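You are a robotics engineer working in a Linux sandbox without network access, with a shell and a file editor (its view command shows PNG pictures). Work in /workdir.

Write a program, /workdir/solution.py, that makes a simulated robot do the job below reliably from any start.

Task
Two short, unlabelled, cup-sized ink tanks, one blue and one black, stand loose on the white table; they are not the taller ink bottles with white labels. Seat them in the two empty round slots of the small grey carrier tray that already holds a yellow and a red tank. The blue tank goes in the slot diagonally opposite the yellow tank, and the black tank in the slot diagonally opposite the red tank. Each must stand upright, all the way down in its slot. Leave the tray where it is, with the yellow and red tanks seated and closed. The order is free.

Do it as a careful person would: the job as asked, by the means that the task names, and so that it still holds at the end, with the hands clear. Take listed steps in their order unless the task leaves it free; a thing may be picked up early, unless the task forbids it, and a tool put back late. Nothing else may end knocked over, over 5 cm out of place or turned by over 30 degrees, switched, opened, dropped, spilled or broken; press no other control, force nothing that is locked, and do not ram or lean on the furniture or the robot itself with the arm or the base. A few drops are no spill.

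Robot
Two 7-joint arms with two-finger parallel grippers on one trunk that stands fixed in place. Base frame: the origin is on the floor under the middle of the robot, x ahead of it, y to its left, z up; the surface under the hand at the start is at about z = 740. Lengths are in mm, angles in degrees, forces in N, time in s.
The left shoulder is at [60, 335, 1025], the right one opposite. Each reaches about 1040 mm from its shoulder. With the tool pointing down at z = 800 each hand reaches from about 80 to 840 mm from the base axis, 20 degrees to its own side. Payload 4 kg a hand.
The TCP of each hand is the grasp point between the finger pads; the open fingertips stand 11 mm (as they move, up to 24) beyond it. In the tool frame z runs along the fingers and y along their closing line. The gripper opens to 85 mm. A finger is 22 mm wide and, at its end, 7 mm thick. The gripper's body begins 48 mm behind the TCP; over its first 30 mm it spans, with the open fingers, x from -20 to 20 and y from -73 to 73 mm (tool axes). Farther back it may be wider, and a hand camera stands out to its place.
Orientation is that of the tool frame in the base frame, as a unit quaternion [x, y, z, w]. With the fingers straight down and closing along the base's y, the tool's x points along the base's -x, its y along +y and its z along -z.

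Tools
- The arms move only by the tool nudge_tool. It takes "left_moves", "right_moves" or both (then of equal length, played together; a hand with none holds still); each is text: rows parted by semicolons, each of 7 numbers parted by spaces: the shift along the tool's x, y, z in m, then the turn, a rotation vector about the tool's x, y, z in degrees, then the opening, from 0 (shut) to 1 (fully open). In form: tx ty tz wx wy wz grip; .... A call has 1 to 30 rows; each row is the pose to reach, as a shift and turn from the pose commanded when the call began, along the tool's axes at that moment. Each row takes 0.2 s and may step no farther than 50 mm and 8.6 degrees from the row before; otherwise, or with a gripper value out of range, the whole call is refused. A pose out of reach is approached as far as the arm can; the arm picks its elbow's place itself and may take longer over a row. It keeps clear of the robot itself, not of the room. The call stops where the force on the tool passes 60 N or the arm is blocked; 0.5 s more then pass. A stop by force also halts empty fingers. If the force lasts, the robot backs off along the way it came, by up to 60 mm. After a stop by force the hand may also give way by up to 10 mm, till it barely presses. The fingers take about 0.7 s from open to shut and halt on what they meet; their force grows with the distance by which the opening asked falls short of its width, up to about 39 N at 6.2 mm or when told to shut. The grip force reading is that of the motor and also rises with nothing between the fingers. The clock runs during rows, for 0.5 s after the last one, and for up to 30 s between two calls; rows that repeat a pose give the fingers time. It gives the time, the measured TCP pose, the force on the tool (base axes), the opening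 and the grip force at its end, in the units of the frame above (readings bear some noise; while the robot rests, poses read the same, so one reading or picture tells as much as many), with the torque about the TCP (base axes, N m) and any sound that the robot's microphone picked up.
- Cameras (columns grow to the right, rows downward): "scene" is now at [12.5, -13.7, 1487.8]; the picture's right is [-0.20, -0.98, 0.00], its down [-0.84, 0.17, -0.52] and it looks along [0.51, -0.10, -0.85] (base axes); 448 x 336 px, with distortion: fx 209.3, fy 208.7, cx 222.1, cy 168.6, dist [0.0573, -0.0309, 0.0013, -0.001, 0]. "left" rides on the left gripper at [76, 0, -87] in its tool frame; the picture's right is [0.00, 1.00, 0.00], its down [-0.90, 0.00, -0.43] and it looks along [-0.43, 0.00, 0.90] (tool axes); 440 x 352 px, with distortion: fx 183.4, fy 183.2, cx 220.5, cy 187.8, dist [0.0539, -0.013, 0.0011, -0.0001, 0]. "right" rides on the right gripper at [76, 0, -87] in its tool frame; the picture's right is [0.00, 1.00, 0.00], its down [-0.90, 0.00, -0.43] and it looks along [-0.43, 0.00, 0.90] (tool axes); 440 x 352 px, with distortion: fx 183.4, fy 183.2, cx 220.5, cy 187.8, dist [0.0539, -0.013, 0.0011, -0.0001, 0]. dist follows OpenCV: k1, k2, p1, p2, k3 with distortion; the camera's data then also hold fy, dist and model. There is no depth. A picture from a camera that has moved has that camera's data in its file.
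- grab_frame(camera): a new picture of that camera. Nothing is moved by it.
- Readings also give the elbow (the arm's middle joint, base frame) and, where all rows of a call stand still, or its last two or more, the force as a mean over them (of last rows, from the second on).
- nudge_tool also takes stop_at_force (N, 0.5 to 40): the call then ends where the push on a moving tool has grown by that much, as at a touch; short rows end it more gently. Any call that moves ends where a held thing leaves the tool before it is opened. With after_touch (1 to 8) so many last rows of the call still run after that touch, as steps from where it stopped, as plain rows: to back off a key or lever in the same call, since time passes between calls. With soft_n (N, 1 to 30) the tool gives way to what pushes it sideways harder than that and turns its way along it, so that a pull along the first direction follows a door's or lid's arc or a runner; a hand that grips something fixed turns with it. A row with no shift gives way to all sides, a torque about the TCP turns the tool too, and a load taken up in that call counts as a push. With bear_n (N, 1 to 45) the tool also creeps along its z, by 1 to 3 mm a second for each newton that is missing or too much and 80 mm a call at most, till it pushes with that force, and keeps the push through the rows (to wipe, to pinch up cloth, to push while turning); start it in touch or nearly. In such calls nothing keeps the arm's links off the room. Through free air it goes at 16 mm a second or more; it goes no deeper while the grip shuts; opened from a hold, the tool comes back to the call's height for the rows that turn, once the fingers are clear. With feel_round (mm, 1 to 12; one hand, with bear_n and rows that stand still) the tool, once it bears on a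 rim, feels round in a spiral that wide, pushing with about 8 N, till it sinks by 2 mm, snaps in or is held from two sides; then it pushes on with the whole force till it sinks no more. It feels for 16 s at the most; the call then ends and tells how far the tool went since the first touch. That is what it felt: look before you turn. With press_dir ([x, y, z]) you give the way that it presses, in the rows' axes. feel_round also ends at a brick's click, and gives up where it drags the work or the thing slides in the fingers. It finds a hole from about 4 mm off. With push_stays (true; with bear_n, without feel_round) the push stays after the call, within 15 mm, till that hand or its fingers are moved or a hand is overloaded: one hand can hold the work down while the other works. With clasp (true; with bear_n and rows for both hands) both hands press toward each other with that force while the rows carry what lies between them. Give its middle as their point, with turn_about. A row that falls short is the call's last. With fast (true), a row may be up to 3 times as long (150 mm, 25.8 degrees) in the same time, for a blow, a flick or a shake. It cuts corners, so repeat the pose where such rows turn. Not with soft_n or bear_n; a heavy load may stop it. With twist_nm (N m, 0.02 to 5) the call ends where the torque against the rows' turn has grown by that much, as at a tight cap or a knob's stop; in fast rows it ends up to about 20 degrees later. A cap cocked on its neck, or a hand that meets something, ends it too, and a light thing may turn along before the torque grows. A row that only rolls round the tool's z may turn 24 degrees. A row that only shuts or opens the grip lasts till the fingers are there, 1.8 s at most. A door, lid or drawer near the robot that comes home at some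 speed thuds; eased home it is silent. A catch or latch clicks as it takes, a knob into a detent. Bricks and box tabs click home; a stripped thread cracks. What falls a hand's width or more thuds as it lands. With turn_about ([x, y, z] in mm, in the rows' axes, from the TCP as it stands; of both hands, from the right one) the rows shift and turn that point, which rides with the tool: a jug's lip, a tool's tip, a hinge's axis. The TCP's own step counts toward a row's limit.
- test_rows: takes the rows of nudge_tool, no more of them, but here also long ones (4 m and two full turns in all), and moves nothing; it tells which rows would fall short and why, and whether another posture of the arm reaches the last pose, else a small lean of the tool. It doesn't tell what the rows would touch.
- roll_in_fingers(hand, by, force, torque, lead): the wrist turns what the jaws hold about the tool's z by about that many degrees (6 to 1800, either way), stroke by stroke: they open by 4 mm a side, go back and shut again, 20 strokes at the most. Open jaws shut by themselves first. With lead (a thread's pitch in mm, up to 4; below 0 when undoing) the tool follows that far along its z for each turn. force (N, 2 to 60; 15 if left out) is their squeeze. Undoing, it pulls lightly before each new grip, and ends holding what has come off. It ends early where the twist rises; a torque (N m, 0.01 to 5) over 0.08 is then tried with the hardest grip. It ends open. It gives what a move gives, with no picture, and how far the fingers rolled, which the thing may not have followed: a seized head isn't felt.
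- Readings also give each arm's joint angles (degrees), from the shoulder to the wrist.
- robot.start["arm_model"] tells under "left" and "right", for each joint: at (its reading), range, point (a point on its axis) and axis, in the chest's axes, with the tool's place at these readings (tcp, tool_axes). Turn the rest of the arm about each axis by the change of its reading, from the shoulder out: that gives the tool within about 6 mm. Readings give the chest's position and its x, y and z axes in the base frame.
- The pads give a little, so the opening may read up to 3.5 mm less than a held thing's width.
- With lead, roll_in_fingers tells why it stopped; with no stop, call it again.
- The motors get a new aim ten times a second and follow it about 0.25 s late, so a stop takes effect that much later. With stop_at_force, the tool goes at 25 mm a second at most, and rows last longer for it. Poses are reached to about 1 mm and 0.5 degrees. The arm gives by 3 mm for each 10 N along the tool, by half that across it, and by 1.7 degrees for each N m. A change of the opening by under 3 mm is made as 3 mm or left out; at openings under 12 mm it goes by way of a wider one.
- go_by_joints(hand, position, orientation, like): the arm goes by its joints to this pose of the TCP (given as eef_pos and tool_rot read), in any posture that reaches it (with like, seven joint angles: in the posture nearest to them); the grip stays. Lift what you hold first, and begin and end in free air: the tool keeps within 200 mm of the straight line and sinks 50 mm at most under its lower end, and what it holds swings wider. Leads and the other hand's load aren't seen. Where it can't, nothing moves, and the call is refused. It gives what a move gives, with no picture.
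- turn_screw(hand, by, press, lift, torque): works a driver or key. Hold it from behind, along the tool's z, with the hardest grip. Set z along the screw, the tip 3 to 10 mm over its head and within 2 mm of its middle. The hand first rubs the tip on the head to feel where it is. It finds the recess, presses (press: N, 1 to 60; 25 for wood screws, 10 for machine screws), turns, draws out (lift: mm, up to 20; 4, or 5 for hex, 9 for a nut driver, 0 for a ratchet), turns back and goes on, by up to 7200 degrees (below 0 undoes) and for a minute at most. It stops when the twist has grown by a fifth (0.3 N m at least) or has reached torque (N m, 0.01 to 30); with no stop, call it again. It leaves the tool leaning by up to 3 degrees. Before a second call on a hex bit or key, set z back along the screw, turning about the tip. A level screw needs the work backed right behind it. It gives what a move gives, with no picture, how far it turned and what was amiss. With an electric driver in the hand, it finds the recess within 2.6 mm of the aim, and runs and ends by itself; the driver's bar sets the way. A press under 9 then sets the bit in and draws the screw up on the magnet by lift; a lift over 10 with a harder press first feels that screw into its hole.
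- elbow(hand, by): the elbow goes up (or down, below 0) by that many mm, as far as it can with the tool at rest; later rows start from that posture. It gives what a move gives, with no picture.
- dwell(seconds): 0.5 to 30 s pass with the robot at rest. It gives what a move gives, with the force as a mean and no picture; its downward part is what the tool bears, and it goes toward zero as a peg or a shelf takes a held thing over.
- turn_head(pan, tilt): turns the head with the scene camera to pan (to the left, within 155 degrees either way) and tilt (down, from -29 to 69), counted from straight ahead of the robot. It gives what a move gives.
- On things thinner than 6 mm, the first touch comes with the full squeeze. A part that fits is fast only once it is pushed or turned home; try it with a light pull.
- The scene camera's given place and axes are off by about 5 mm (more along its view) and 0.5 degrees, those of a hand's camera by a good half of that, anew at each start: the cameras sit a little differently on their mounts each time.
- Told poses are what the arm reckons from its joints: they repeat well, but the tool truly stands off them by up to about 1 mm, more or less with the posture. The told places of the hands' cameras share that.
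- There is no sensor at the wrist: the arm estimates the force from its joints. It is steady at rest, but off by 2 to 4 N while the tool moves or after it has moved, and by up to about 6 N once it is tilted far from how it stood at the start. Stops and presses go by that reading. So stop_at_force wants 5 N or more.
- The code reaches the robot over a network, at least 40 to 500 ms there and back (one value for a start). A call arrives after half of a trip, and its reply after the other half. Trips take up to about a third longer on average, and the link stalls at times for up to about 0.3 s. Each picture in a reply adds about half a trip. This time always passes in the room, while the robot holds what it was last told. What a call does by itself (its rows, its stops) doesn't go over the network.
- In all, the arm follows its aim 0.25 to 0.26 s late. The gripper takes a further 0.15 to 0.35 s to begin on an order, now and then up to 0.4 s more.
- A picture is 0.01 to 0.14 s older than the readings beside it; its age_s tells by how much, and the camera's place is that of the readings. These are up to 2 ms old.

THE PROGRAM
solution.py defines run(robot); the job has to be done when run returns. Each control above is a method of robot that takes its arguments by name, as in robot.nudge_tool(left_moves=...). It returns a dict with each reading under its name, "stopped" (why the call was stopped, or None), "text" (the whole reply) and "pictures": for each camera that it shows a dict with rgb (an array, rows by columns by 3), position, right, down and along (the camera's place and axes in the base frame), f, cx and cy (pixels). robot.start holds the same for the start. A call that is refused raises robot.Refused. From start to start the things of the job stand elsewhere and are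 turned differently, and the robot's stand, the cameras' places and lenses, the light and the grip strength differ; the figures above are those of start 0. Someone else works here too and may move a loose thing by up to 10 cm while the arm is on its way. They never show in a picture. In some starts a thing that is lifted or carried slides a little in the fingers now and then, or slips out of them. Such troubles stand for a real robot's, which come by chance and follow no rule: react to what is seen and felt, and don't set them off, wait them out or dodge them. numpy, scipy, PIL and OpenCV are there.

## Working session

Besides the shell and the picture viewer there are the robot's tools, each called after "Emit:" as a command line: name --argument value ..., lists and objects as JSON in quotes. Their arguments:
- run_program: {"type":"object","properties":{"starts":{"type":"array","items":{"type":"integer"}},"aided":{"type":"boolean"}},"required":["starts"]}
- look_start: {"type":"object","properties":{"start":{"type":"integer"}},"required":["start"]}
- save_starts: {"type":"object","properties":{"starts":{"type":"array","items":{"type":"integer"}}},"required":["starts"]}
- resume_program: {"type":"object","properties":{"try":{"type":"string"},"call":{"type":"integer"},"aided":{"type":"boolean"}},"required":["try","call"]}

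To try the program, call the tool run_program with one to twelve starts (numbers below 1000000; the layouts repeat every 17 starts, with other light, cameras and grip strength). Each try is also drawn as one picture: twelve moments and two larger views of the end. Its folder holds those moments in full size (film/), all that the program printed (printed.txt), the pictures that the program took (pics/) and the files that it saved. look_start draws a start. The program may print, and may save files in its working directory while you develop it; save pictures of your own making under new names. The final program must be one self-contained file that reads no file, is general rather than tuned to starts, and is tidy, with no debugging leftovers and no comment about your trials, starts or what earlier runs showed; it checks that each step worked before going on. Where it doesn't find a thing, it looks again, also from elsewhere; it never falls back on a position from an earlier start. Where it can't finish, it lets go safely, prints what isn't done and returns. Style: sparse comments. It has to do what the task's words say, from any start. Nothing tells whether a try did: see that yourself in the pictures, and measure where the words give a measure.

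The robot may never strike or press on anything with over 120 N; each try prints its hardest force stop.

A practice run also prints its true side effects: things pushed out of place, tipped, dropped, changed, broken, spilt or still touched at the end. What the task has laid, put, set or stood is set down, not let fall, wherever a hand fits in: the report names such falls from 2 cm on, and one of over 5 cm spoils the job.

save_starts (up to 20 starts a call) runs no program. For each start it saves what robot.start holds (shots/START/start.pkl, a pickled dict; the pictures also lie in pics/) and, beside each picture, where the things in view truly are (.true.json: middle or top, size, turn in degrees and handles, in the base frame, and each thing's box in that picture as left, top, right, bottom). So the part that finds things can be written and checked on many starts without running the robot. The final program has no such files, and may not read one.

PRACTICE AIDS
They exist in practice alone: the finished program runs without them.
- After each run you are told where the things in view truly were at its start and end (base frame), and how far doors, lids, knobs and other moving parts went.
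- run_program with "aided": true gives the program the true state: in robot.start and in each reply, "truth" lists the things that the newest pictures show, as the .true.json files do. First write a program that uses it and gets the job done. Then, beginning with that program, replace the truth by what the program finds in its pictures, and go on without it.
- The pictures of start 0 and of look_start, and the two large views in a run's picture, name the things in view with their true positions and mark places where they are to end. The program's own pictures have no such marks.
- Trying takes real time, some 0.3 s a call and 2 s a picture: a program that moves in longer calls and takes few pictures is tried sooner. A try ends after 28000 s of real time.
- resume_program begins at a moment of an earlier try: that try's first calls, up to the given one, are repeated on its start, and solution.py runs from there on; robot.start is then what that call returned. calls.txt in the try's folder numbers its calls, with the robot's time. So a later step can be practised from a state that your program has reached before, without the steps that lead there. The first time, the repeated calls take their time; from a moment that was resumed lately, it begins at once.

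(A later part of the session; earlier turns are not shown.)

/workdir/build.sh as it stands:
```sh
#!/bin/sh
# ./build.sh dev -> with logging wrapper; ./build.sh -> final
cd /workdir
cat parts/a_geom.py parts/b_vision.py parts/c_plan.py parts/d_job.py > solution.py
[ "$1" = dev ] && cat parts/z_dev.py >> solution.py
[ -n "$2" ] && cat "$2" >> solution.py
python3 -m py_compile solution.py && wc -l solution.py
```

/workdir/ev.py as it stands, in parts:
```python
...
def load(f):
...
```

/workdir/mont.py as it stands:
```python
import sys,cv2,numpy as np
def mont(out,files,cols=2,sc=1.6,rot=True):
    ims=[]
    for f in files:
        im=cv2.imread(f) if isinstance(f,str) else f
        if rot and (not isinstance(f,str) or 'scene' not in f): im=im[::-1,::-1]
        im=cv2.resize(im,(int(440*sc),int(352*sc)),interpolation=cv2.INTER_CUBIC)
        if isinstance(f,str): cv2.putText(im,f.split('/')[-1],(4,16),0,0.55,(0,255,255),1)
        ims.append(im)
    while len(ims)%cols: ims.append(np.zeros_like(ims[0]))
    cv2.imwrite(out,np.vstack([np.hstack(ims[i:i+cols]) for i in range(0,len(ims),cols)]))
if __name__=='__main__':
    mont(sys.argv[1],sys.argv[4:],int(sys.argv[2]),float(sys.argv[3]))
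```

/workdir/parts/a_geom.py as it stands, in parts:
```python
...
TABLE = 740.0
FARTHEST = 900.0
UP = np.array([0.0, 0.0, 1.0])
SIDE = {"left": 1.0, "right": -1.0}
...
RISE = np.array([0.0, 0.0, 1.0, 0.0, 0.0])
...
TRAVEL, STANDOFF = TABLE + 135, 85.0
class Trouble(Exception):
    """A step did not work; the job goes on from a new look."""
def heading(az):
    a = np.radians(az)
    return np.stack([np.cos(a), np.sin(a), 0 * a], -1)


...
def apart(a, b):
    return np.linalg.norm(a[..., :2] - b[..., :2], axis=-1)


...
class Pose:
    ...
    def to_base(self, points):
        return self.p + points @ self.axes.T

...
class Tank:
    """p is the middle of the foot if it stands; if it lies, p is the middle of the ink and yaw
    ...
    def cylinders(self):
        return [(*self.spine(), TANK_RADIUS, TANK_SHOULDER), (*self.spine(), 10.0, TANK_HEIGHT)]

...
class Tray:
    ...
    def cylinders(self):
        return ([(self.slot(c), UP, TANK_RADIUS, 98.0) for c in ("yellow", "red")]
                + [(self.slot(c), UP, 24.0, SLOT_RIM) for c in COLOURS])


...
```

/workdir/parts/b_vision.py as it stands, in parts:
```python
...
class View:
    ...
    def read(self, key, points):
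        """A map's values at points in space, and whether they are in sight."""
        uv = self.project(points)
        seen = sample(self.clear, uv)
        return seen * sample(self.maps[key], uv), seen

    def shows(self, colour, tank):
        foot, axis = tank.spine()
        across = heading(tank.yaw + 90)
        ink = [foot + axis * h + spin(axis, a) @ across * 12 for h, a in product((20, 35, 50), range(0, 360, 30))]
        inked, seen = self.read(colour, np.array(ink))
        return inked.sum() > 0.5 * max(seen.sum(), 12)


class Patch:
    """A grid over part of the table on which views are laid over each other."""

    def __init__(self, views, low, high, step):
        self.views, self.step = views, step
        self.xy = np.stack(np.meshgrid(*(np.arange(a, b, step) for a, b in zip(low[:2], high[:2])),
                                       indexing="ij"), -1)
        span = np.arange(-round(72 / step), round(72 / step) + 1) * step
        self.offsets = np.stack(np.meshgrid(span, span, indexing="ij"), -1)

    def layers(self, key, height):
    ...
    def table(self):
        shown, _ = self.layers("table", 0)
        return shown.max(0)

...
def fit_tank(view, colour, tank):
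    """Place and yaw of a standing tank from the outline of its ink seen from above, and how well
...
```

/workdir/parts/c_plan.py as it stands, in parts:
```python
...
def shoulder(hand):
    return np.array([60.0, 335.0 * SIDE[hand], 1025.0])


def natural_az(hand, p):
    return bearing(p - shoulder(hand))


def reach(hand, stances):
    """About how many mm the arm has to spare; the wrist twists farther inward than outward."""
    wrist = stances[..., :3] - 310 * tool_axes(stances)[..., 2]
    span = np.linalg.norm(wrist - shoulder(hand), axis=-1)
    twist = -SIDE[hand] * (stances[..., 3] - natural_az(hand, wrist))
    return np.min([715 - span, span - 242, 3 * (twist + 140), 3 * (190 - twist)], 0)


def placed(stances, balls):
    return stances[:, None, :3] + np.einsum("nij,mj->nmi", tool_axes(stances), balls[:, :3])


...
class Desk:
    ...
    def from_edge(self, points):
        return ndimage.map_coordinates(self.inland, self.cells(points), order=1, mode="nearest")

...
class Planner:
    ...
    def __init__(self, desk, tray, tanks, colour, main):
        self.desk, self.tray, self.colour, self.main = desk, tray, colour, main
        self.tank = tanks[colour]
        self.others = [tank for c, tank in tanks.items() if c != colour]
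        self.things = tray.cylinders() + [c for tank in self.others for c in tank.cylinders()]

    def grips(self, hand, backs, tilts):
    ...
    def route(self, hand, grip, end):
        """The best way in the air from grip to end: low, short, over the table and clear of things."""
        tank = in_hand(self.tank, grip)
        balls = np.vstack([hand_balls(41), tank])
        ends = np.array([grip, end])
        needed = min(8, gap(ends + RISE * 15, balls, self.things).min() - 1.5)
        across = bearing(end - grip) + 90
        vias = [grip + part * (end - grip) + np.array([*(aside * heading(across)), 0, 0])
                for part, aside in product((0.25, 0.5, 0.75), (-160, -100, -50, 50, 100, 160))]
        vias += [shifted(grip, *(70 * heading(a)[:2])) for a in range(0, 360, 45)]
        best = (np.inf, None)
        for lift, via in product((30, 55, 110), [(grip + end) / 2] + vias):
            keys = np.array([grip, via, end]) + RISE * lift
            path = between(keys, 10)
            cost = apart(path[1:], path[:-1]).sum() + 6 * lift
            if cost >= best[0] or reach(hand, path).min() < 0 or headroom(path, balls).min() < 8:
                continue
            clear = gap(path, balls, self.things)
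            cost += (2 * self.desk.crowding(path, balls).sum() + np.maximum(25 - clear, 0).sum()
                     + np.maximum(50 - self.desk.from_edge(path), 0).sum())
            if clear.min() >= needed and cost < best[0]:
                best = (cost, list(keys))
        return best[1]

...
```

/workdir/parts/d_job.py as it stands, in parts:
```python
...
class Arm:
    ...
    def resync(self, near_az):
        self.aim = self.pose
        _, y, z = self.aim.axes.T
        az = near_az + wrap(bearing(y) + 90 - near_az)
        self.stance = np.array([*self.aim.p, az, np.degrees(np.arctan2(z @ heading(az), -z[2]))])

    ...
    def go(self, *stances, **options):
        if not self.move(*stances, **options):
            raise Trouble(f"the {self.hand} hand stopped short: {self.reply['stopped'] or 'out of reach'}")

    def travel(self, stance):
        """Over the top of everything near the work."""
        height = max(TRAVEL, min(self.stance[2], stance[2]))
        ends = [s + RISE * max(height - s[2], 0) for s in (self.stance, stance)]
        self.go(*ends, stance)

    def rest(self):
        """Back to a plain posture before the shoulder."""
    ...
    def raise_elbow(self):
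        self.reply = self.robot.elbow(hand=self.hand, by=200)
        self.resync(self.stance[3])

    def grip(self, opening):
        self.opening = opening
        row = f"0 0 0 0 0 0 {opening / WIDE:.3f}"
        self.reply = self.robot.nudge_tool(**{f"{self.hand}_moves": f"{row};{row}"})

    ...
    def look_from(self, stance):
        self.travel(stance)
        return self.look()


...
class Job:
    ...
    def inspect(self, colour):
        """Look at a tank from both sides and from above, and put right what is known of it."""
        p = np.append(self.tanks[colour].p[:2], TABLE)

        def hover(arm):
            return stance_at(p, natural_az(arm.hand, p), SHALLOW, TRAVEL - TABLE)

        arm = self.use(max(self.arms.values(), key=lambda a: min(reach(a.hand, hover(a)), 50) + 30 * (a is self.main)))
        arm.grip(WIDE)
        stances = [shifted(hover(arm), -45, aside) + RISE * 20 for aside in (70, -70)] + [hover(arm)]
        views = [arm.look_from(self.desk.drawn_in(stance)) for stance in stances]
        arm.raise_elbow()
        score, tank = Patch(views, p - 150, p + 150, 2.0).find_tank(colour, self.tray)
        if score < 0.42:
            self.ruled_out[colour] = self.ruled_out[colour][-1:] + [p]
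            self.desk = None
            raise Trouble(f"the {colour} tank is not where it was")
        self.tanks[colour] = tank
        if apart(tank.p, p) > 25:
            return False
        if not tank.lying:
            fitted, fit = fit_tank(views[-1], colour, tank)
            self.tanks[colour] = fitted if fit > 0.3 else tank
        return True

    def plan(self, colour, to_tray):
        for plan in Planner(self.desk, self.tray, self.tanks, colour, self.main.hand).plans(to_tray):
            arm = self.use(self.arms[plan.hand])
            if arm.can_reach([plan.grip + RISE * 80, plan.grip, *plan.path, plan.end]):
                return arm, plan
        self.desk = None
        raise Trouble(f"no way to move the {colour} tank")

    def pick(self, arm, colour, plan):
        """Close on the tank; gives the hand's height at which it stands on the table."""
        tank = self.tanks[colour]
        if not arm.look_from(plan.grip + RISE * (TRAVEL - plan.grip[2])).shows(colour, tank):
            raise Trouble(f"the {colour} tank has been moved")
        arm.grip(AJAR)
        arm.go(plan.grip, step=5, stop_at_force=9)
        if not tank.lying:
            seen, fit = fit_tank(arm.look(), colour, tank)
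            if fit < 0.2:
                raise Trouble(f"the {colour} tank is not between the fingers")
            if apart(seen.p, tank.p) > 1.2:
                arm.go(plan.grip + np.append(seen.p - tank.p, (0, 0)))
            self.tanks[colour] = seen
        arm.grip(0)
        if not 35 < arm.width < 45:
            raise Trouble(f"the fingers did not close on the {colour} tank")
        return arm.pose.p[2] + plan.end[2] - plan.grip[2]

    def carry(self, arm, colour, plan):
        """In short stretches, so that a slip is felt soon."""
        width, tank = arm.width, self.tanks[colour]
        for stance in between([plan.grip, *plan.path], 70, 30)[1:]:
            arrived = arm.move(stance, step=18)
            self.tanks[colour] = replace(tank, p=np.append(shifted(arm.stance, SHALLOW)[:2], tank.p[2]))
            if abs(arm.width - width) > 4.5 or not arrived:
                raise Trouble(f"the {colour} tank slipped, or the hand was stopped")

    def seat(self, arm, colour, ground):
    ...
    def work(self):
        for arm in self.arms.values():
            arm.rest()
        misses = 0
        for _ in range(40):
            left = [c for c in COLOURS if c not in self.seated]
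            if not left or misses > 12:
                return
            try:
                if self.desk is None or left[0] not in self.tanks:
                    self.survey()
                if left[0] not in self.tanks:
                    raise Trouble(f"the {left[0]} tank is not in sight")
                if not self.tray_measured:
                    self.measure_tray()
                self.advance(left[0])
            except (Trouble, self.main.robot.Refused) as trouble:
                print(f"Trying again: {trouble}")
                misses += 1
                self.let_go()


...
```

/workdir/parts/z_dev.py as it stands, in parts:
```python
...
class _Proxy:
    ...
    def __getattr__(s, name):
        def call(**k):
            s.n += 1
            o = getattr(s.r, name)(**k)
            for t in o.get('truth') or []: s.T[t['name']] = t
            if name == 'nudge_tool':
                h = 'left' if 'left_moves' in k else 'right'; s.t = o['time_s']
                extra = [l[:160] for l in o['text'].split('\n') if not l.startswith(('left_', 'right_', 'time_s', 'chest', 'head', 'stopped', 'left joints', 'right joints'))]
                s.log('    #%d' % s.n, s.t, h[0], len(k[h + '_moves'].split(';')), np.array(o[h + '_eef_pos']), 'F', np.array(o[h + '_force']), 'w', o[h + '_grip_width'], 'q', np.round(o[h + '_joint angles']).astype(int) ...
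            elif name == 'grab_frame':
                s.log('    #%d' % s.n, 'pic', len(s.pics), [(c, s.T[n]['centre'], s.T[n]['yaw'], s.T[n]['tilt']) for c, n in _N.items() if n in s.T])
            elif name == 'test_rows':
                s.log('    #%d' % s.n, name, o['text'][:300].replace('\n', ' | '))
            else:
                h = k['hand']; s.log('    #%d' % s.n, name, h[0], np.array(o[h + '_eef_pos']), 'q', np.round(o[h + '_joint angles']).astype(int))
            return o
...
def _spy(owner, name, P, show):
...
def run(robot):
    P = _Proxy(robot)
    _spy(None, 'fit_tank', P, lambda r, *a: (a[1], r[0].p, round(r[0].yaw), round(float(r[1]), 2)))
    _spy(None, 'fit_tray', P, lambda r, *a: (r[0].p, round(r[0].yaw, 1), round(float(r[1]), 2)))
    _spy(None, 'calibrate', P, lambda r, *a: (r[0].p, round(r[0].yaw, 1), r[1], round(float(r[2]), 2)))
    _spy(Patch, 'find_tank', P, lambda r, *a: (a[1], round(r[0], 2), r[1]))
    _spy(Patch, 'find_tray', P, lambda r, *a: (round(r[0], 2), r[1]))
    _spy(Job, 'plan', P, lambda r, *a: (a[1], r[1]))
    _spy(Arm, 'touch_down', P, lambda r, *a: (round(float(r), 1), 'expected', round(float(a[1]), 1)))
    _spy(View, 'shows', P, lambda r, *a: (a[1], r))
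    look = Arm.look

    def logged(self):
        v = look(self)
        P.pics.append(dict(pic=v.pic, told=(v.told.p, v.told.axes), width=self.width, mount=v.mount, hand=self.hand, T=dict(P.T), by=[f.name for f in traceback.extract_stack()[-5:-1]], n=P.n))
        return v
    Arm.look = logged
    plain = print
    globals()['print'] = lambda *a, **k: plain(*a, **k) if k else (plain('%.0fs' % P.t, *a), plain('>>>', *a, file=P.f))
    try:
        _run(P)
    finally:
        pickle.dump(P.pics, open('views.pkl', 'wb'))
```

```bash
cd /workdir && cat > lg.sh <<'E'
#!/bin/sh
# lg.sh run [from] [to] : compact log without plain moves
grep -v '^    #[0-9]* [0-9.]* [lr] .*\]  *$' runs/$1/full.txt | sed -e 's/array//g; s/np.float64//g; s/  */ /g; s/Tank(p=//; s/lying=//' | cut -c1-${W:-230} | sed -n "${2:-1},${3:-400}p"
E
chmod +x lg.sh; ./lg.sh 010_start13 1 100
```

```text
 #1 go_by_joints l [ 420.1 430.2 1010.1] q [ 10 -5 32 123 -11 38 29]
 #2 go_by_joints r [ 419.8 -430.4 1009.6] q [ 9 -5 31 124 -11 38 30]
 #3 go_by_joints r [ 419.8 -430.2 1009.4] q [ 9 -5 31 124 -11 38 30]
 #6 pic 0 [('blue', [749.0, 89.0, 782.0], 122.0, 0), ('black', [682.0, -154.0, 782.0], 134.0, 0)]
 #8 pic 1 [('blue', [749.0, 89.0, 782.0], 122.0, 0), ('black', [682.0, -154.0, 782.0], 134.0, 0)]
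 #10 pic 2 [('blue', [749.0, 89.0, 782.0], 122.0, 0), ('black', [682.0, -154.0, 782.0], 134.0, 0)]
 #11 go_by_joints l [ 420.2 429.6 1009.9] q [ 13 -5 34 124 -10 38 28]
 #14 pic 3 [('blue', [749.0, 89.0, 782.0], 122.0, 0), ('black', [682.0, -154.0, 782.0], 134.0, 0)]
 #16 pic 4 [('blue', [749.0, 89.0, 782.0], 122.0, 0), ('black', [682.0, -154.0, 782.0], 134.0, 0)]
 #18 pic 5 [('blue', [749.0, 89.0, 782.0], 122.0, 0), ('black', [682.0, -154.0, 782.0], 134.0, 0)]
 #20 pic 6 [('blue', [749.0, 89.0, 782.0], 122.0, 0), ('black', [682.0, -154.0, 782.0], 134.0, 0)]
find_tray (0.7, Tray(p=([802., -1., 740.]), yaw=0, side=1))
find_tank ('black', 0.78, ([ 682., -154., 740.]), yaw=0.0, False))
find_tank ('blue', 0.88, ([751., 92., 740.]), yaw=0.0, False))
 #23 pic 7 [('blue', [749.0, 89.0, 782.0], 122.0, 0), ('black', [682.0, -154.0, 782.0], 134.0, 0)]
 #25 pic 8 [('blue', [749.0, 89.0, 782.0], 122.0, 0), ('black', [682.0, -154.0, 782.0], 134.0, 0)]
 #27 pic 9 [('blue', [749.0, 89.0, 782.0], 122.0, 0), ('black', [682.0, -154.0, 782.0], 134.0, 0)]
calibrate (([800.4, 1.1, 740.8]), (0.2), ([-0.3, -1.4, 0.7, -0.1, 0.2, -0.1]), 1.0)
 #30 pic 10 [('blue', [749.0, 89.0, 782.0], 122.0, 0), ('black', [682.0, -154.0, 782.0], 134.0, 0)]
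 #32 pic 11 [('blue', [749.0, 89.0, 782.0], 122.0, 0), ('black', [682.0, -154.0, 782.0], 134.0, 0)]
 #34 pic 12 [('blue', [749.0, 89.0, 782.0], 122.0, 0), ('black', [682.0, -154.0, 782.0], 134.0, 0)]
 #35 elbow r [ 665.6 -158.4 875. ] q [ 21 36 8 113 17 -15 -19]
find_tank ('black', 0.63, ([ 686., -156., 740.]), yaw=0.0, False))
fit_tank ('black', ([ 683.6, -153.6, 740. ]), -45, 0.78)
 #36 test_rows every row is in reach
plan ('black', Plan(hand='right', grip=([ 673.6, -153.6, 792. , 0.1, 45. ]), path=[([ 673.6, -153.6, 822. , 0.1, 45. ]), ([ 649.9, -186.8, 822. , 5.8, 45. ]), ([ 626.2, -220. , 822. , 11.5, 45. ])], end=([ 626.2, -220. , 792. , 11
 #38 pic 13 [('blue', [749.0, 89.0, 782.0], 122.0, 0), ('black', [682.0, -154.0, 782.0], 134.0, 0)]
shows ('black', np.True_)
 #41 pic 14 [('blue', [749.0, 89.0, 782.0], 122.0, 0), ('black', [682.0, -154.0, 782.0], 134.0, 0)]
fit_tank ('black', ([ 681.8, -153.9, 740. ]), -44, 0.81)
 #47 92.2 r 23 [ 625.7 -219.5 823.1] F [3.7 2.9 0.3] w 39.9 q [ 23 41 17 124 18 -32 -22] stopped in row 4 (right hand): the force on the tool changed by as much as 
 #49 95.5 r 25 [ 625.8 -220. 823. ] F [3.3 0.2 1.3] w 39.9 q [ 23 41 17 124 17 -32 -22] stopped in row 5 (right hand): the force on the tool changed by as much as 
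touch_down (823.0, 'expected', 791.9)
 #54 pic 15 [('blue', [749.0, 89.0, 782.0], 122.0, 0), ('black', [628.0, -220.0, 782.0], 144.0, 0)]
 #56 pic 16 [('blue', [749.0, 89.0, 782.0], 122.0, 0), ('black', [628.0, -220.0, 782.0], 144.0, 0)]
 #58 pic 17 [('blue', [749.0, 89.0, 782.0], 122.0, 0), ('black', [628.0, -220.0, 782.0], 144.0, 0)]
 #59 elbow r [737.1 83.4 874.9] q [ 29 51 -4 77 16 7 -13]
find_tank ('blue', 0.85, ([753., 92., 740.]), yaw=0.0, False))
fit_tank ('blue', ([750.4, 89.9, 740. ]), 30, 0.88)
 #60 test_rows every row is in reach
plan ('blue', Plan(hand='right', grip=([734.1, 87.7, 792. , 8. , 45. ]), path=[([734.1, 87.7, 822. , 8. , 45. ]), ([640.8, 28.2, 822. , 18.5, 45. ]), ([757.9, -99.3, 822. , 50.2, 45. ])], end=([757.9, -99.3, 792. , 50.2, 45. ]), t
 #62 pic 18 [('blue', [749.0, 89.0, 782.0], 122.0, 0), ('black', [628.0, -220.0, 782.0], 144.0, 0)]
shows ('blue', np.True_)
 #65 pic 19 [('blue', [749.0, 89.0, 782.0], 122.0, 0), ('black', [628.0, -220.0, 782.0], 144.0, 0)]
fit_tank ('blue', ([749.2, 89.4, 740. ]), 30, 0.76)
 #74 144.9 r 23 [758.4 -98.7 792.2] F [1.1 1. 1.1] w 39.9 q [-23 78 -66 80 76 24 -3] stopped in row 20 (right hand): the force on the tool changed by as much as 
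touch_down (792.2, 'expected', 792.0)
 #75 pic 20 [('blue', [769.0, -87.0, 782.0], 161.0, 0), ('black', [628.0, -220.0, 782.0], 144.0, 0)]
fit_tank ('blue', ([768.8, -86.2, 740. ]), -21, 0.91)
fit_tray (([800.1, 0.9, 740.8]), (0.0), 1.0)
 #78 152.4 r 11 [812.3 -33.9 795.6] F [1.6 1.1 1.1] w 39.9 q [-12 83 -70 63 71 31 5] stopped in row 9 (right hand): the force on the tool changed by as much as 
touch_down (795.6, 'expected', 797.9)
 #82 pic 21 [('blue', [823.0, -22.0, 785.0], 161.0, 0), ('black', [628.0, -220.0, 782.0], 144.0, 0)]
fit_tank ('blue', ([824. , -21.4, 743.8]), 17, 0.61)
 #85 pic 22 [('blue', [823.0, -22.0, 785.0], 161.0, 0), ('black', [628.0, -220.0, 782.0], 144.0, 0)]
 #87 pic 23 [('blue', [823.0, -22.0, 785.0], 161.0, 0), ('black', [628.0, -220.0, 782.0], 144.0, 0)]
 #89 pic 24 [('blue', [823.0, -22.0, 785.0], 161.0, 0), ('black', [628.0, -220.0, 782.0], 144.0, 0)]
 #90 elbow r [ 625.6 -219.7 875.6] q [ 15 32 6 123 9 -20 -9]
find_tank ('black', 0.69, ([ 632. , -222.7, 740. ]), yaw=0.0, False))
fit_tank ('black', ([ 629.5, -219.3, 740. ]), -36, 0.94)
 #91 test_rows every row is in reach
plan ('black', Plan(hand='right', grip=([ 613.2, -221.9, 792. , 8.9, 45. ]), path=[([ 613.2, -221.9, 822. , 8.9, 45. ]), ([ 659.6, -157.7, 822. , 27. , 45. ]), ([705.9, -93.5, 822. , 45. , 45. ])], end=([705.9, -93.5, 792. , 45. ,
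 #93 pic 25 [('blue', [823.0, -22.0, 785.0], 161.0, 0), ('black', [628.0, -220.0, 782.0], 144.0, 0)]
shows ('black', np.True_)
 #96 pic 26 [('blue', [823.0, -22.0, 785.0], 161.0, 0), ('black', [628.0, -220.0, 782.0], 144.0, 0)]
fit_tank ('black', ([ 628.7, -219.7, 740. ]), -36, 0.72)
 #103 195.7 r 23 [705.9 -93.4 822.3] F [ 2.4 1.2 -0.3] w 38.7 q [-12 56 -36 95 52 -1 -8] stopped in row 5 (right hand): the force on the tool changed by as much as 
 #105 199.1 r 24 [706.3 -93.3 822.3] F [0.3 1.6 0.2] w 38.7 q [-11 56 -35 95 52 -2 -8] stopped in row 6 (right hand): the force on the tool changed by as much as 
touch_down (822.3, 'expected', 791.8)
 #110 pic 27 [('blue', [823.0, -22.0, 785.0], 161.0, 0), ('black', [703.0, -99.0, 782.0], -174.0, 0)]
 #112 pic 28 [('blue', [823.0, -22.0, 785.0], 161.0, 0), ('black', [703.0, -99.0, 782.0], -174.0, 0)]
 #114 pic 29 [('blue', [823.0, -22.0, 785.0], 161.0, 0), ('black', [703.0, -99.0, 782.0], -174.0, 0)]
 #115 elbow r [702.6 -88. 874.4] q [ 23 41 4 101 22 -8 -23]
find_tank ('black', 0.56, ([ 706. , -101.7, 740. ]), yaw=0.0, False))
fit_tank ('black', ([704.1, -99. , 740. ]), 5, 0.94)
 #116 test_rows every row is in reach
plan ('black', Plan(hand='right', grip=([ 693.6, -111.7, 792. , 50.5, 45. ]), path=[([ 693.6, -111.7, 822. , 50.5, 45. ]), ([ 699.8, -102.6, 822. , 47.7, 45. ]), ([705.9, -93.5, 822. , 45. , 45. ])], end=([705.9, -93.5, 792. , 45.
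 #118 pic 30 [('blue', [823.0, -22.0, 785.0], 161.0, 0), ('black', [703.0, -99.0, 782.0], -174.0, 0)]
shows ('black', np.False_)
>>> Trying again: the black tank has been moved
 #121 go_by_joints r [ 419.8 -430.2 1009.6] q [ 15 -5 36 124 -10 38 28]
 #125 pic 31 [('blue', [823.0, -22.0, 785.0], 161.0, 0), ('black', [703.0, -99.0, 782.0], -174.0, 0)]
 #127 pic 32 [('blue', [823.0, -22.0, 785.0], 161.0, 0), ('black', [703.0, -99.0, 782.0], -174.0, 0)]
 #129 pic 33 [('blue', [823.0, -22.0, 785.0], 161.0, 0), ('black', [703.0, -99.0, 782.0], -174.0, 0)]
 #130 elbow r [ 689.1 -104.4 876.1] q [ 15 40 -7 105 -17 -10 20]
find_tank ('black', 0.61, ([ 706.1, -101. , 740. ]), yaw=0.0, False))
fit_tank ('black', ([704.6, -98.6, 740. ]), 4, 0.83)
 #131 test_rows every row is in reach
plan ('black', Plan(hand='right', grip=([ 693.8, -111. , 792. , 49. , 45. ]), path=[([ 693.8, -111. , 822. , 49. , 45. ]), ([ 699.9, -102.2, 822. , 47. , 45. ]), ([705.9, -93.5, 822. , 45. , 45. ])], end=([705.9, -93.5, 792. , 45.
 #133 pic 34 [('blue', [823.0, -22.0, 785.0], 161.0, 0), ('black', [703.0, -99.0, 782.0], -174.0, 0)]
shows ('black', np.False_)
>>> Trying again: the black tank has been moved
 #136 go_by_joints r [ 419.7 -430. 1010.2] q [ 11 -5 33 124 -10 38 29]
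 #140 pic 35 [('blue', [823.0, -22.0, 785.0], 161.0, 0), ('black', [703.0, -99.0, 782.0], -174.0, 0)]
 #142 pic 36 [('blue', [823.0, -22.0, 785.0], 161.0, 0), ('black', [703.0, -99.0, 782.0], -174.0, 0)]
 #144 pic 37 [('blue', [823.0, -22.0, 785.0], 161.0, 0), ('black', [703.0, -99.0, 782.0], -174.0, 0)]
 #145 elbow r [ 689.1 -103.8 874.8] q [ 15 40 -6 105 -17 -10 19]
find_tank ('black', 0.61, ([ 706.6, -100.6, 740. ]), yaw=0.0, False))
fit_tank ('black', ([704.9, -98.3, 740. ]), 9, 0.84)
 #146 test_rows every row is in reach
```

```bash
cd /workdir && sed -i "s/'q', np.round(o\[h + '_joint angles'\]).astype(int), (o\['stopped'\]/'q', np.round(o[h + '_joint angles']).astype(int), 'e', np.round(o[h + '_elbow']).astype(int), (o['stopped']/" parts/z_dev.py && grep -n "elbow" parts/z_dev.py | cut -c1-100; grep -E '^    #(4[1-9]|5[0-2]|9[6-9]|10[0-8]) ' runs/010_start13/full.txt | cut -c1-150; cat > vw.py <<'E'
import pickle,sys
from mont import mont
V=pickle.load(open('runs/%s/views.pkl'%sys.argv[1],'rb'))
ids=[int(a) for a in sys.argv[2:]]
mont('m1.png',[V[i]['pic']['rgb'][:,:,::-1].copy() for i in ids],cols=min(3,len(ids)),sc=1.2,rot=False)
E
python3 vw.py 010_start13 14 26 30
```

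```text
26:                s.log('    #%d' % s.n, s.t, h[0], len(k[h + '_moves'].split(';')), np.array(o[h +
    #41 pic 14 [('blue', [749.0, 89.0, 782.0], 122.0, 0), ('black', [682.0, -154.0, 782.0], 134.0, 0)]
    #42 82.6 r 3 [ 672.  -154.   791.7] F [ 1.8 -0.5 -1. ] w 64.5 q [ 41  51  26 111  -6 -19 -25]  
    #43 84.5 r 2 [ 672.1 -154.   791.9] F [ 2.  -0.5 -0.8] w 41.7 q [ 41  51  26 111  -6 -19 -25]  
    #44 86.8 r 4 [ 674.  -153.6  822.9] F [1.4 1.1 0.1] w 39.9 q [ 42  47  27 110  -6 -15 -24]  
    #45 88.7 r 5 [ 650.4 -185.7  822.9] F [3.5 3.1 2.2] w 39.9 q [ 33  44  22 118   6 -24 -24]  
    #46 90.5 r 5 [ 626.4 -219.2  823. ] F [4.  3.5 3.2] w 39.9 q [ 23  41  17 124  18 -31 -22]  
    #47 92.2 r 23 [ 625.7 -219.5  823.1] F [3.7 2.9 0.3] w 39.9 q [ 23  41  17 124  18 -32 -22] stopped in row 4 (right hand): the force on the tool c
    #48 93.6 r 3 [ 625.8 -221.5  825.8] F [ 3.   0.9 -3. ] w 39.9 q [ 22  41  17 125  18 -31 -22]  
    #49 95.5 r 25 [ 625.8 -220.   823. ] F [3.3 0.2 1.3] w 39.9 q [ 23  41  17 124  17 -32 -22] stopped in row 5 (right hand): the force on the tool c
    #50 98.0 r 2 [ 625.8 -220.1  824.2] F [ 2.2  1.1 -2. ] w 63.9 q [ 23  41  17 124  18 -31 -22]  
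    #51 100.1 r 6 [ 626.5 -220.3  875.9] F [ 1.9  1.6 -1. ] w 63.9 q [ 21  33  14 123  21 -21 -23]  
    #52 101.7 r 2 [ 626.4 -220.1  876. ] F [ 1.8  1.6 -1. ] w 85.2 q [ 21  33  14 123  21 -21 -23]  
    #96 pic 26 [('blue', [823.0, -22.0, 785.0], 161.0, 0), ('black', [628.0, -220.0, 782.0], 144.0, 0)]
    #97 184.7 r 2 [ 613.4 -221.9  791.8] F [ 2.5  2.8 -0.3] w 41.7 q [ 18  45   8 127   3 -37  -9]  
    #98 186.3 r 4 [ 613.4 -221.6  821.8] F [ 1.9  1.5 -3. ] w 41.7 q [ 19  40   9 126   2 -32  -8]  
    #99 188.2 r 5 [ 636.4 -189.2  821.8] F [ 1.8  0.7 -1.8] w 41.7 q [ 13  41   2 120  13 -27  -8]  
    #100 190.1 r 5 [ 659.6 -157.2  823. ] F [1.8 1.3 1.1] w 39.3 q [  7  44  -5 114  25 -22  -9]  
    #101 191.9 r 5 [ 683.2 -125.3  822. ] F [0.3 0.4 1.9] w 39.3 q [ -2  48 -18 105  39 -14 -10]  
    #102 193.8 r 5 [705.4 -93.3 822.3] F [1.8 2.5 0.5] w 39.3 q [-12  56 -36  95  52  -1  -8]  
    #103 195.7 r 23 [705.9 -93.4 822.3] F [ 2.4  1.2 -0.3] w 38.7 q [-12  56 -36  95  52  -1  -8] stopped in row 5 (right hand): the force on the tool
    #104 197.1 r 3 [705.9 -93.6 824.9] F [ 2.   2.4 -3.3] w 38.7 q [-12  56 -36  95  52   0  -8]  
    #105 199.1 r 24 [706.3 -93.3 822.3] F [0.3 1.6 0.2] w 38.7 q [-11  56 -35  95  52  -2  -8] stopped in row 6 (right hand): the force on the tool ch
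    #106 201.0 r 2 [706.3 -93.3 822.4] F [ 0.5  1.5 -0.2] w 64.5 q [-11  56 -35  95  52  -2  -8]  
    #107 203.0 r 6 [705.9 -93.6 874.8] F [ 1.6  2.7 -1. ] w 64.5 q [-16  53 -45  94  51   7  -6]  
    #108 204.6 r 2 [706.1 -93.9 874.9] F [ 1.7  2.5 -0.8] w 85.2 q [-17  53 -45  94  51   7  -6]  
```

View /workdir/m1.png

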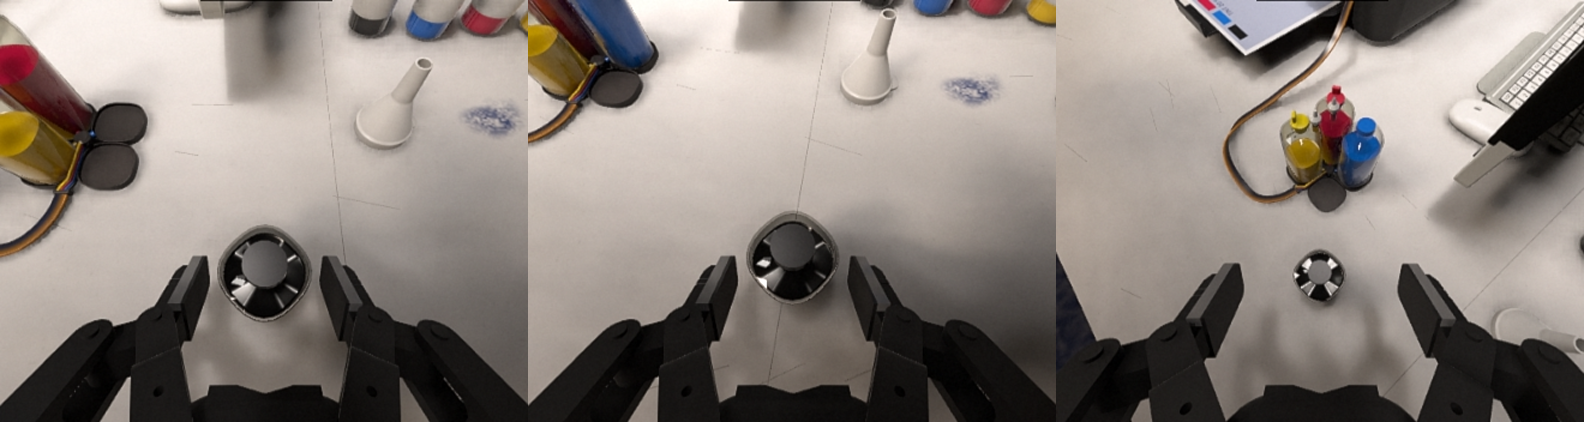

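```bash
cd /workdir && cat > sub.py <<'E'
def sub(f,a,b):
    s=open(f).read(); assert s.count(a)==1,(f,a,s.count(a)); open(f,'w').write(s.replace(a,b))
A='parts/a_geom.py';B='parts/b_vision.py';C='parts/c_plan.py';D='parts/d_job.py';Z='parts/z_dev.py'
E
python3 - <<'E'
from sub import *
sub(D,'''        if not arm.look_from(plan.grip + RISE * (TRAVEL - plan.grip[2])).shows(colour, tank):
''','''        view = arm.look_from(plan.grip + RISE * (TRAVEL - plan.grip[2]))
        if not still_there(view, colour, tank):
''')
s=open(B).read()
i=s.index("\n    def shows(self"); j=s.index("\n\nclass Patch")
s=s[:i]+s[j:]
s+='''

def still_there(view, colour, tank):
    if not tank.lying:
        seen, fit = fit_tank(view, colour, tank)
        return fit > 0.2 and apart(seen.p, tank.p) < 6
    ink = [tank.p + along * heading(tank.yaw) + across * heading(tank.yaw + 90)
           for along, across in product(range(-18, 19, 6), range(-12, 13, 4))]
    inked, seen = view.read(colour, np.array(ink))
    return inked.sum() > 0.4 * max(seen.sum(), 12)
'''
open(B,'w').write(s)
sub(Z,"_spy(View, 'shows', P, lambda r, *a: (a[1], r))","_spy(None, 'still_there', P, lambda r, *a: (a[1], r))")
sub(D,'''        self.reply = self.robot.elbow(hand=self.hand, by=200)
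        self.resync(self.stance[3])
''','''        """The arm swings its elbow aside when the wrist is nearly straight; bring it back on top."""
        wrist = self.aim.to_base(-WRIST * UP)
        aside = heading(natural_az(self.hand, wrist) + 90) @ (self.reply[f"{self.hand}_elbow"] - shoulder(self.hand))
        if abs(aside) > 90:
            self.reply = self.robot.elbow(hand=self.hand, by=200)
            self.resync(self.stance[3])
''')
sub(C,"stances[..., :3] - 310 *","stances[..., :3] - WRIST *")
sub(A,"FARTHEST = 900.0\n","FARTHEST, WRIST = 900.0, 310.0\n")
sub(D,'''        self.go(*ends, stance)
''','''        self.go(*ends, stance)
        self.raise_elbow()
''')
sub(D,'''        arm.raise_elbow()
        score''','''        score''')
sub(D,'''            if abs(arm.width - width) > 4.5 or not arrived:
                raise Trouble(f"the {colour} tank slipped, or the hand was stopped")
''','''            if abs(arm.width - width) > 1.5 or not arrived:
                raise Trouble(f"the {colour} tank slipped, or the hand was stopped")
        arm.raise_elbow()
''')
sub(D,"for _ in range(40):","for _ in range(60):")
sub(D,"misses > 12","misses > 20")
sub(C,'''        self.things = tray.cylinders() + [c for tank in self.others for c in tank.cylinders()]
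''','''        self.things = tray.cylinders() + [c for tank in self.others for c in tank.cylinders()]
''')
sub(C,'''                     + np.maximum(50 - self.desk.from_edge(path), 0).sum())
''','''                     + np.maximum(50 - self.desk.from_edge(path), 0).sum()
                     + 2 * np.maximum(85 - apart(placed(path, tank)[:, 1], self.tray.p), 0).sum())
''')
E
./build.sh dev
```

```text
1106 solution.py
```

Emit:
run_program --starts '[13,3,8,10,2,4]' --aided true

```text
start 13: the program ran to its end; ended at 705 s after 351 calls; force stops 0; side effects: none; picture: runs/011_start13/film.png
truly, at the start (base frame, mm): sealed cyan ink tank middle [749.0, 89.0, 782.0], turned 122.0 degrees; cyan tank seat top [822.0, -22.0, 743.0], turned -90.0 degrees; sealed black ink tank middle [682.0, -154.0, 782.0], turned 134.0 degrees; black tank seat top [777.0, -22.0, 743.0], turned -90.0 degrees; yellow tank stopper middle [777.0, 22.0, 825.0], turned -90.0 degrees; yellow ink tank middle [777.0, 22.0, 782.0], turned -90.0 degrees; air filter middle [811.0, 12.0, 830.0], turned -90.0 degrees; magenta tank stopper middle [823.0, 22.0, 825.0], turned -90.0 degrees; ink tube middle [866.0, 136.0, 799.0]; magenta ink tank middle [823.0, 22.0, 782.0], turned -90.0 degrees; ink tank holder middle [800.0, 0.0, 746.0], turned -90.0 degrees; funnel middle [825.0, -265.0, 769.0], turned -70.0 degrees
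truly, at the end (base frame, mm): sealed cyan ink tank middle [820.0, -21.0, 785.0], turned -176.0 degrees; cyan tank seat top [820.0, -20.0, 743.0], turned -91.0 degrees; sealed black ink tank middle [775.0, -19.0, 785.0], turned 179.0 degrees; black tank seat top [775.0, -19.0, 743.0], turned -91.0 degrees; spray bottle trigger middle [805.0, 636.0, 965.0], turned to -0.0 degrees (shut 0.0, open 20.0)
truly, parts that move: spray bottle trigger turns from 0 (shut) to 20 (open) degrees: -0 at the start, -0 to -0 on the way, -0 at the end; control panel turns from 0 (shut) to 72 (open) degrees: 57 at the start, 57 to 57 on the way, 57 at the end; computer power button slides from 0 (shut) to 2 (open) mm: -0 at the start, -0 to -0 on the way, -0 at the end; mouse button slides from 0 (shut) to 1 (open) mm: -0 at the start, -0 to -0 on the way, -0 at the end; output tray slides from 0 (shut) to 160 (open) mm: 160 at the start, 160 to 160 on the way, 160 at the end; start key slides from 0 (shut) to 1 (open) mm: -0 at the start, -0 to -0 on the way, -0 at the end; feed key slides from 0 (shut) to 1 (open) mm: -0 at the start, -0 to -0 on the way, -0 at the end; stop key slides from 0 (shut) to 1 (open) mm: -0 at the start, -0 to -0 on the way, -0 at the end
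314s Trying again: the blue tank did not go down in its slot
522s Trying again: the black tank did not go down in its slot
611s Trying again: the black tank slipped, or the hand was stopped
694s The blue tank is seated.
694s The black tank is seated.

start 3: the program ran to its end; ended at 810 s after 442 calls; force stops 0; side effects: none; picture: runs/011_start3/film.png
truly, at the start (base frame, mm): sealed cyan ink tank middle [599.0, -82.0, 782.0], turned -86.0 degrees; cyan tank seat top [773.0, -22.0, 743.0], turned -90.0 degrees; sealed black ink tank middle [690.0, -334.0, 782.0], turned -67.0 degrees; black tank seat top [728.0, -22.0, 743.0], turned -90.0 degrees; yellow tank stopper middle [727.0, 22.0, 825.0], turned -90.0 degrees; air filter middle [739.0, 12.0, 830.0], turned -90.0 degrees; air filter middle [761.0, 12.0, 830.0], turned -90.0 degrees; yellow ink tank middle [727.0, 22.0, 782.0], turned -90.0 degrees; magenta tank stopper middle [773.0, 22.0, 825.0], turned -90.0 degrees; ink tube middle [776.0, 148.0, 821.0]; magenta ink tank middle [773.0, 22.0, 782.0], turned -90.0 degrees; funnel middle [775.0, -265.0, 769.0], turned -70.0 degrees; ink tank holder middle [750.0, 0.0, 746.0], turned -90.0 degrees
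truly, at the end (base frame, mm): sealed cyan ink tank middle [773.0, -22.0, 785.0], turned -83.0 degrees; cyan tank seat top [772.0, -22.0, 743.0], turned -90.0 degrees; sealed black ink tank middle [728.0, -22.0, 785.0], turned 91.0 degrees; black tank seat top [727.0, -22.0, 743.0], turned -90.0 degrees; spray bottle trigger middle [755.0, 637.0, 965.0], turned to -0.0 degrees (shut 0.0, open 20.0); spray bottle middle [755.0, 600.0, 875.0], turned -90.0 degrees; waste ink beaker middle [770.0, -465.0, 778.0], turned -90.0 degrees; index card middle [650.0, 700.0, 740.0], turned -5.0 degrees
truly, parts that move: spray bottle trigger turns from 0 (shut) to 20 (open) degrees: -0 at the start, -0 to -0 on the way, -0 at the end; control panel turns from 0 (shut) to 72 (open) degrees: 57 at the start, 57 to 57 on the way, 57 at the end; output tray slides from 0 (shut) to 160 (open) mm: 160 at the start, 160 to 160 on the way, 160 at the end; computer power button slides from 0 (shut) to 2 (open) mm: -0 at the start, -0 to -0 on the way, -0 at the end; mouse button slides from 0 (shut) to 1 (open) mm: -0 at the start, -0 to -0 on the way, -0 at the end; start key slides from 0 (shut) to 1 (open) mm: -0 at the start, -0 to -0 on the way, -0 at the end
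230s Trying again: the blue tank did not go down in its slot
364s Trying again: the right hand stopped short: out of reach
506s Trying again: the black tank slipped, or the hand was stopped
615s Trying again: the black tank did not go down in its slot
681s Trying again: the black tank slipped, or the hand was stopped
799s The blue tank is seated.
799s The black tank is seated.

start 8: the program ran to its end; ended at 227 s after 123 calls; force stops 0; side effects: none; picture: runs/011_start8/film.png
truly, at the start (base frame, mm): sealed cyan ink tank middle [474.0, 114.0, 782.0], turned -33.0 degrees; cyan tank seat top [772.0, -72.0, 743.0], turned -90.0 degrees; sealed black ink tank middle [649.0, -351.0, 782.0], turned 146.0 degrees; black tank seat top [727.0, -72.0, 743.0], turned -90.0 degrees; yellow tank stopper middle [727.0, -28.0, 825.0], turned -90.0 degrees; air filter middle [739.0, -38.0, 830.0], turned -90.0 degrees; ink tube middle [776.0, 98.0, 821.0]; air filter middle [761.0, -38.0, 830.0], turned -90.0 degrees; yellow ink tank middle [727.0, -28.0, 782.0], turned -90.0 degrees; magenta tank stopper middle [773.0, -28.0, 825.0], turned -90.0 degrees; magenta ink tank middle [773.0, -28.0, 782.0], turned -90.0 degrees
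truly, at the end (base frame, mm): sealed cyan ink tank middle [773.0, -72.0, 785.0], turned -35.0 degrees; cyan tank seat top [773.0, -72.0, 743.0], turned -90.0 degrees; sealed black ink tank middle [728.0, -72.0, 785.0], turned -83.0 degrees; black tank seat top [728.0, -72.0, 743.0], turned -90.0 degrees; spray bottle trigger middle [755.0, 587.0, 965.0], turned to -0.0 degrees (shut 0.0, open 20.0); spray bottle middle [755.0, 550.0, 875.0], turned -90.0 degrees; index card middle [650.0, 650.0, 740.0], turned -5.0 degrees; waste ink beaker middle [770.0, -515.0, 778.0], turned -90.0 degrees; funnel middle [775.0, -315.0, 769.0], turned -70.0 degrees
truly, parts that move: spray bottle trigger turns from 0 (shut) to 20 (open) degrees: -0 at the start, -0 to -0 on the way, -0 at the end; control panel turns from 0 (shut) to 72 (open) degrees: 57 at the start, 57 to 57 on the way, 57 at the end; power key slides from 0 (shut) to 1 (open) mm: -0 at the start, -0 to -0 on the way, -0 at the end; output tray slides from 0 (shut) to 160 (open) mm: 160 at the start, 160 to 160 on the way, 160 at the end; computer power button slides from 0 (shut) to 2 (open) mm: -0 at the start, -0 to -0 on the way, -0 at the end; mouse button slides from 0 (shut) to 1 (open) mm: -0 at the start, -0 to -0 on the way, -0 at the end
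225s The blue tank is seated.
225s The black tank is seated.

start 10: the program ran to its end; ended at 296 s after 138 calls; force stops 0; side effects: none; picture: runs/011_start10/film.png
truly, at the start (base frame, mm): sealed cyan ink tank middle [734.0, 219.0, 782.0], turned 68.0 degrees; cyan tank seat top [873.0, -22.0, 743.0], turned -90.0 degrees; sealed black ink tank middle [775.0, -270.0, 782.0], turned 81.0 degrees; black tank seat top [828.0, -22.0, 743.0], turned -90.0 degrees
truly, at the end (base frame, mm): sealed cyan ink tank middle [873.0, -22.0, 785.0], turned 94.0 degrees; cyan tank seat top [873.0, -22.0, 743.0], turned -90.0 degrees; sealed black ink tank middle [828.0, -22.0, 785.0], turned 130.0 degrees; black tank seat top [828.0, -22.0, 743.0], turned -90.0 degrees
truly, parts that move: mouse button slides from 0 (shut) to 1 (open) mm: -0 at the start, -0 to -0 on the way, -0 at the end; control panel turns from 0 (shut) to 72 (open) degrees: 57 at the start, 57 to 57 on the way, 57 at the end; computer power button slides from 0 (shut) to 2 (open) mm: -0 at the start, -0 to -0 on the way, -0 at the end; output tray slides from 0 (shut) to 160 (open) mm: 160 at the start, 160 to 160 on the way, 160 at the end; start key slides from 0 (shut) to 1 (open) mm: -0 at the start, -0 to -0 on the way, -0 at the end; stop key slides from 0 (shut) to 1 (open) mm: -0 at the start, -0 to -0 on the way, -0 at the end; ink key slides from 0 (shut) to 1 (open) mm: -0 at the start, -0 to -0 on the way, -0 at the end; feed key slides from 0 (shut) to 1 (open) mm: -0 at the start, -0 to -0 on the way, -0 at the end
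213s Trying again: the black tank slipped, or the hand was stopped
294s The blue tank is seated.
294s The black tank is seated.

start 2: the program ran to its end; ended at 185 s after 91 calls; force stops 0; side effects: none; picture: runs/011_start2/film.png
truly, at the start (base frame, mm): sealed cyan ink tank middle [677.0, -65.0, 782.0], turned 76.0 degrees; cyan tank seat top [823.0, -22.0, 743.0], turned -90.0 degrees; sealed black ink tank middle [519.0, -179.0, 782.0], turned -82.0 degrees; black tank seat top [778.0, -22.0, 743.0], turned -90.0 degrees
truly, at the end (base frame, mm): sealed cyan ink tank middle [823.0, -21.0, 785.0], turned 98.0 degrees; sealed black ink tank middle [778.0, -22.0, 785.0], turned -87.0 degrees; black tank seat top [778.0, -22.0, 743.0], turned -90.0 degrees; spray bottle trigger middle [805.0, 636.0, 965.0], turned to -0.0 degrees (shut 0.0, open 20.0)
truly, parts that move: spray bottle trigger turns from 0 (shut) to 20 (open) degrees: -0 at the start, -0 to -0 on the way, -0 at the end; control panel turns from 0 (shut) to 72 (open) degrees: 57 at the start, 57 to 57 on the way, 57 at the end; computer power button slides from 0 (shut) to 2 (open) mm: -0 at the start, -0 to -0 on the way, -0 at the end; mouse button slides from 0 (shut) to 1 (open) mm: -0 at the start, -0 to -0 on the way, -0 at the end; control key slides from 0 (shut) to 2 (open) mm: -0 at the start, -0 to -0 on the way, -0 at the end
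183s The blue tank is seated.
183s The black tank is seated.

start 4: the program ran to its end; ended at 169 s after 91 calls; force stops 0; side effects: none; picture: runs/011_start4/film.png
truly, at the start (base frame, mm): sealed cyan ink tank middle [531.0, -9.0, 782.0], turned -131.0 degrees; cyan tank seat top [773.0, -22.0, 743.0], turned -90.0 degrees; sealed black ink tank middle [573.0, 61.0, 782.0], turned 135.0 degrees; black tank seat top [728.0, -22.0, 743.0], turned -90.0 degrees; ink tube middle [776.0, 148.0, 821.0]; funnel middle [775.0, -265.0, 769.0], turned -70.0 degrees; yellow ink tank middle [727.0, 22.0, 782.0], turned -90.0 degrees; ink tank holder middle [750.0, 0.0, 746.0], turned -90.0 degrees; magenta ink tank middle [773.0, 22.0, 782.0], turned -90.0 degrees
truly, at the end (base frame, mm): sealed cyan ink tank middle [773.0, -21.0, 785.0], turned -87.0 degrees; cyan tank seat top [773.0, -22.0, 743.0], turned -90.0 degrees; sealed black ink tank middle [727.0, -22.0, 785.0], turned 100.0 degrees; black tank seat top [728.0, -22.0, 743.0], turned -90.0 degrees; spray bottle middle [755.0, 600.0, 875.0], turned -90.0 degrees; waste ink beaker middle [770.0, -465.0, 778.0], turned -90.0 degrees; index card middle [650.0, 700.0, 740.0], turned -5.0 degrees
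truly, parts that move: scan key slides from 0 (shut) to 1 (open) mm: -0 at the start, -0 to -0 on the way, -0 at the end; control panel turns from 0 (shut) to 72 (open) degrees: 57 at the start, 57 to 57 on the way, 57 at the end; output tray slides from 0 (shut) to 160 (open) mm: 160 at the start, 160 to 160 on the way, 160 at the end; computer power button slides from 0 (shut) to 2 (open) mm: -0 at the start, -0 to -0 on the way, -0 at the end; mouse button slides from 0 (shut) to 1 (open) mm: -0 at the start, -0 to -0 on the way, -0 at the end
168s The blue tank is seated.
168s The black tank is seated.
```

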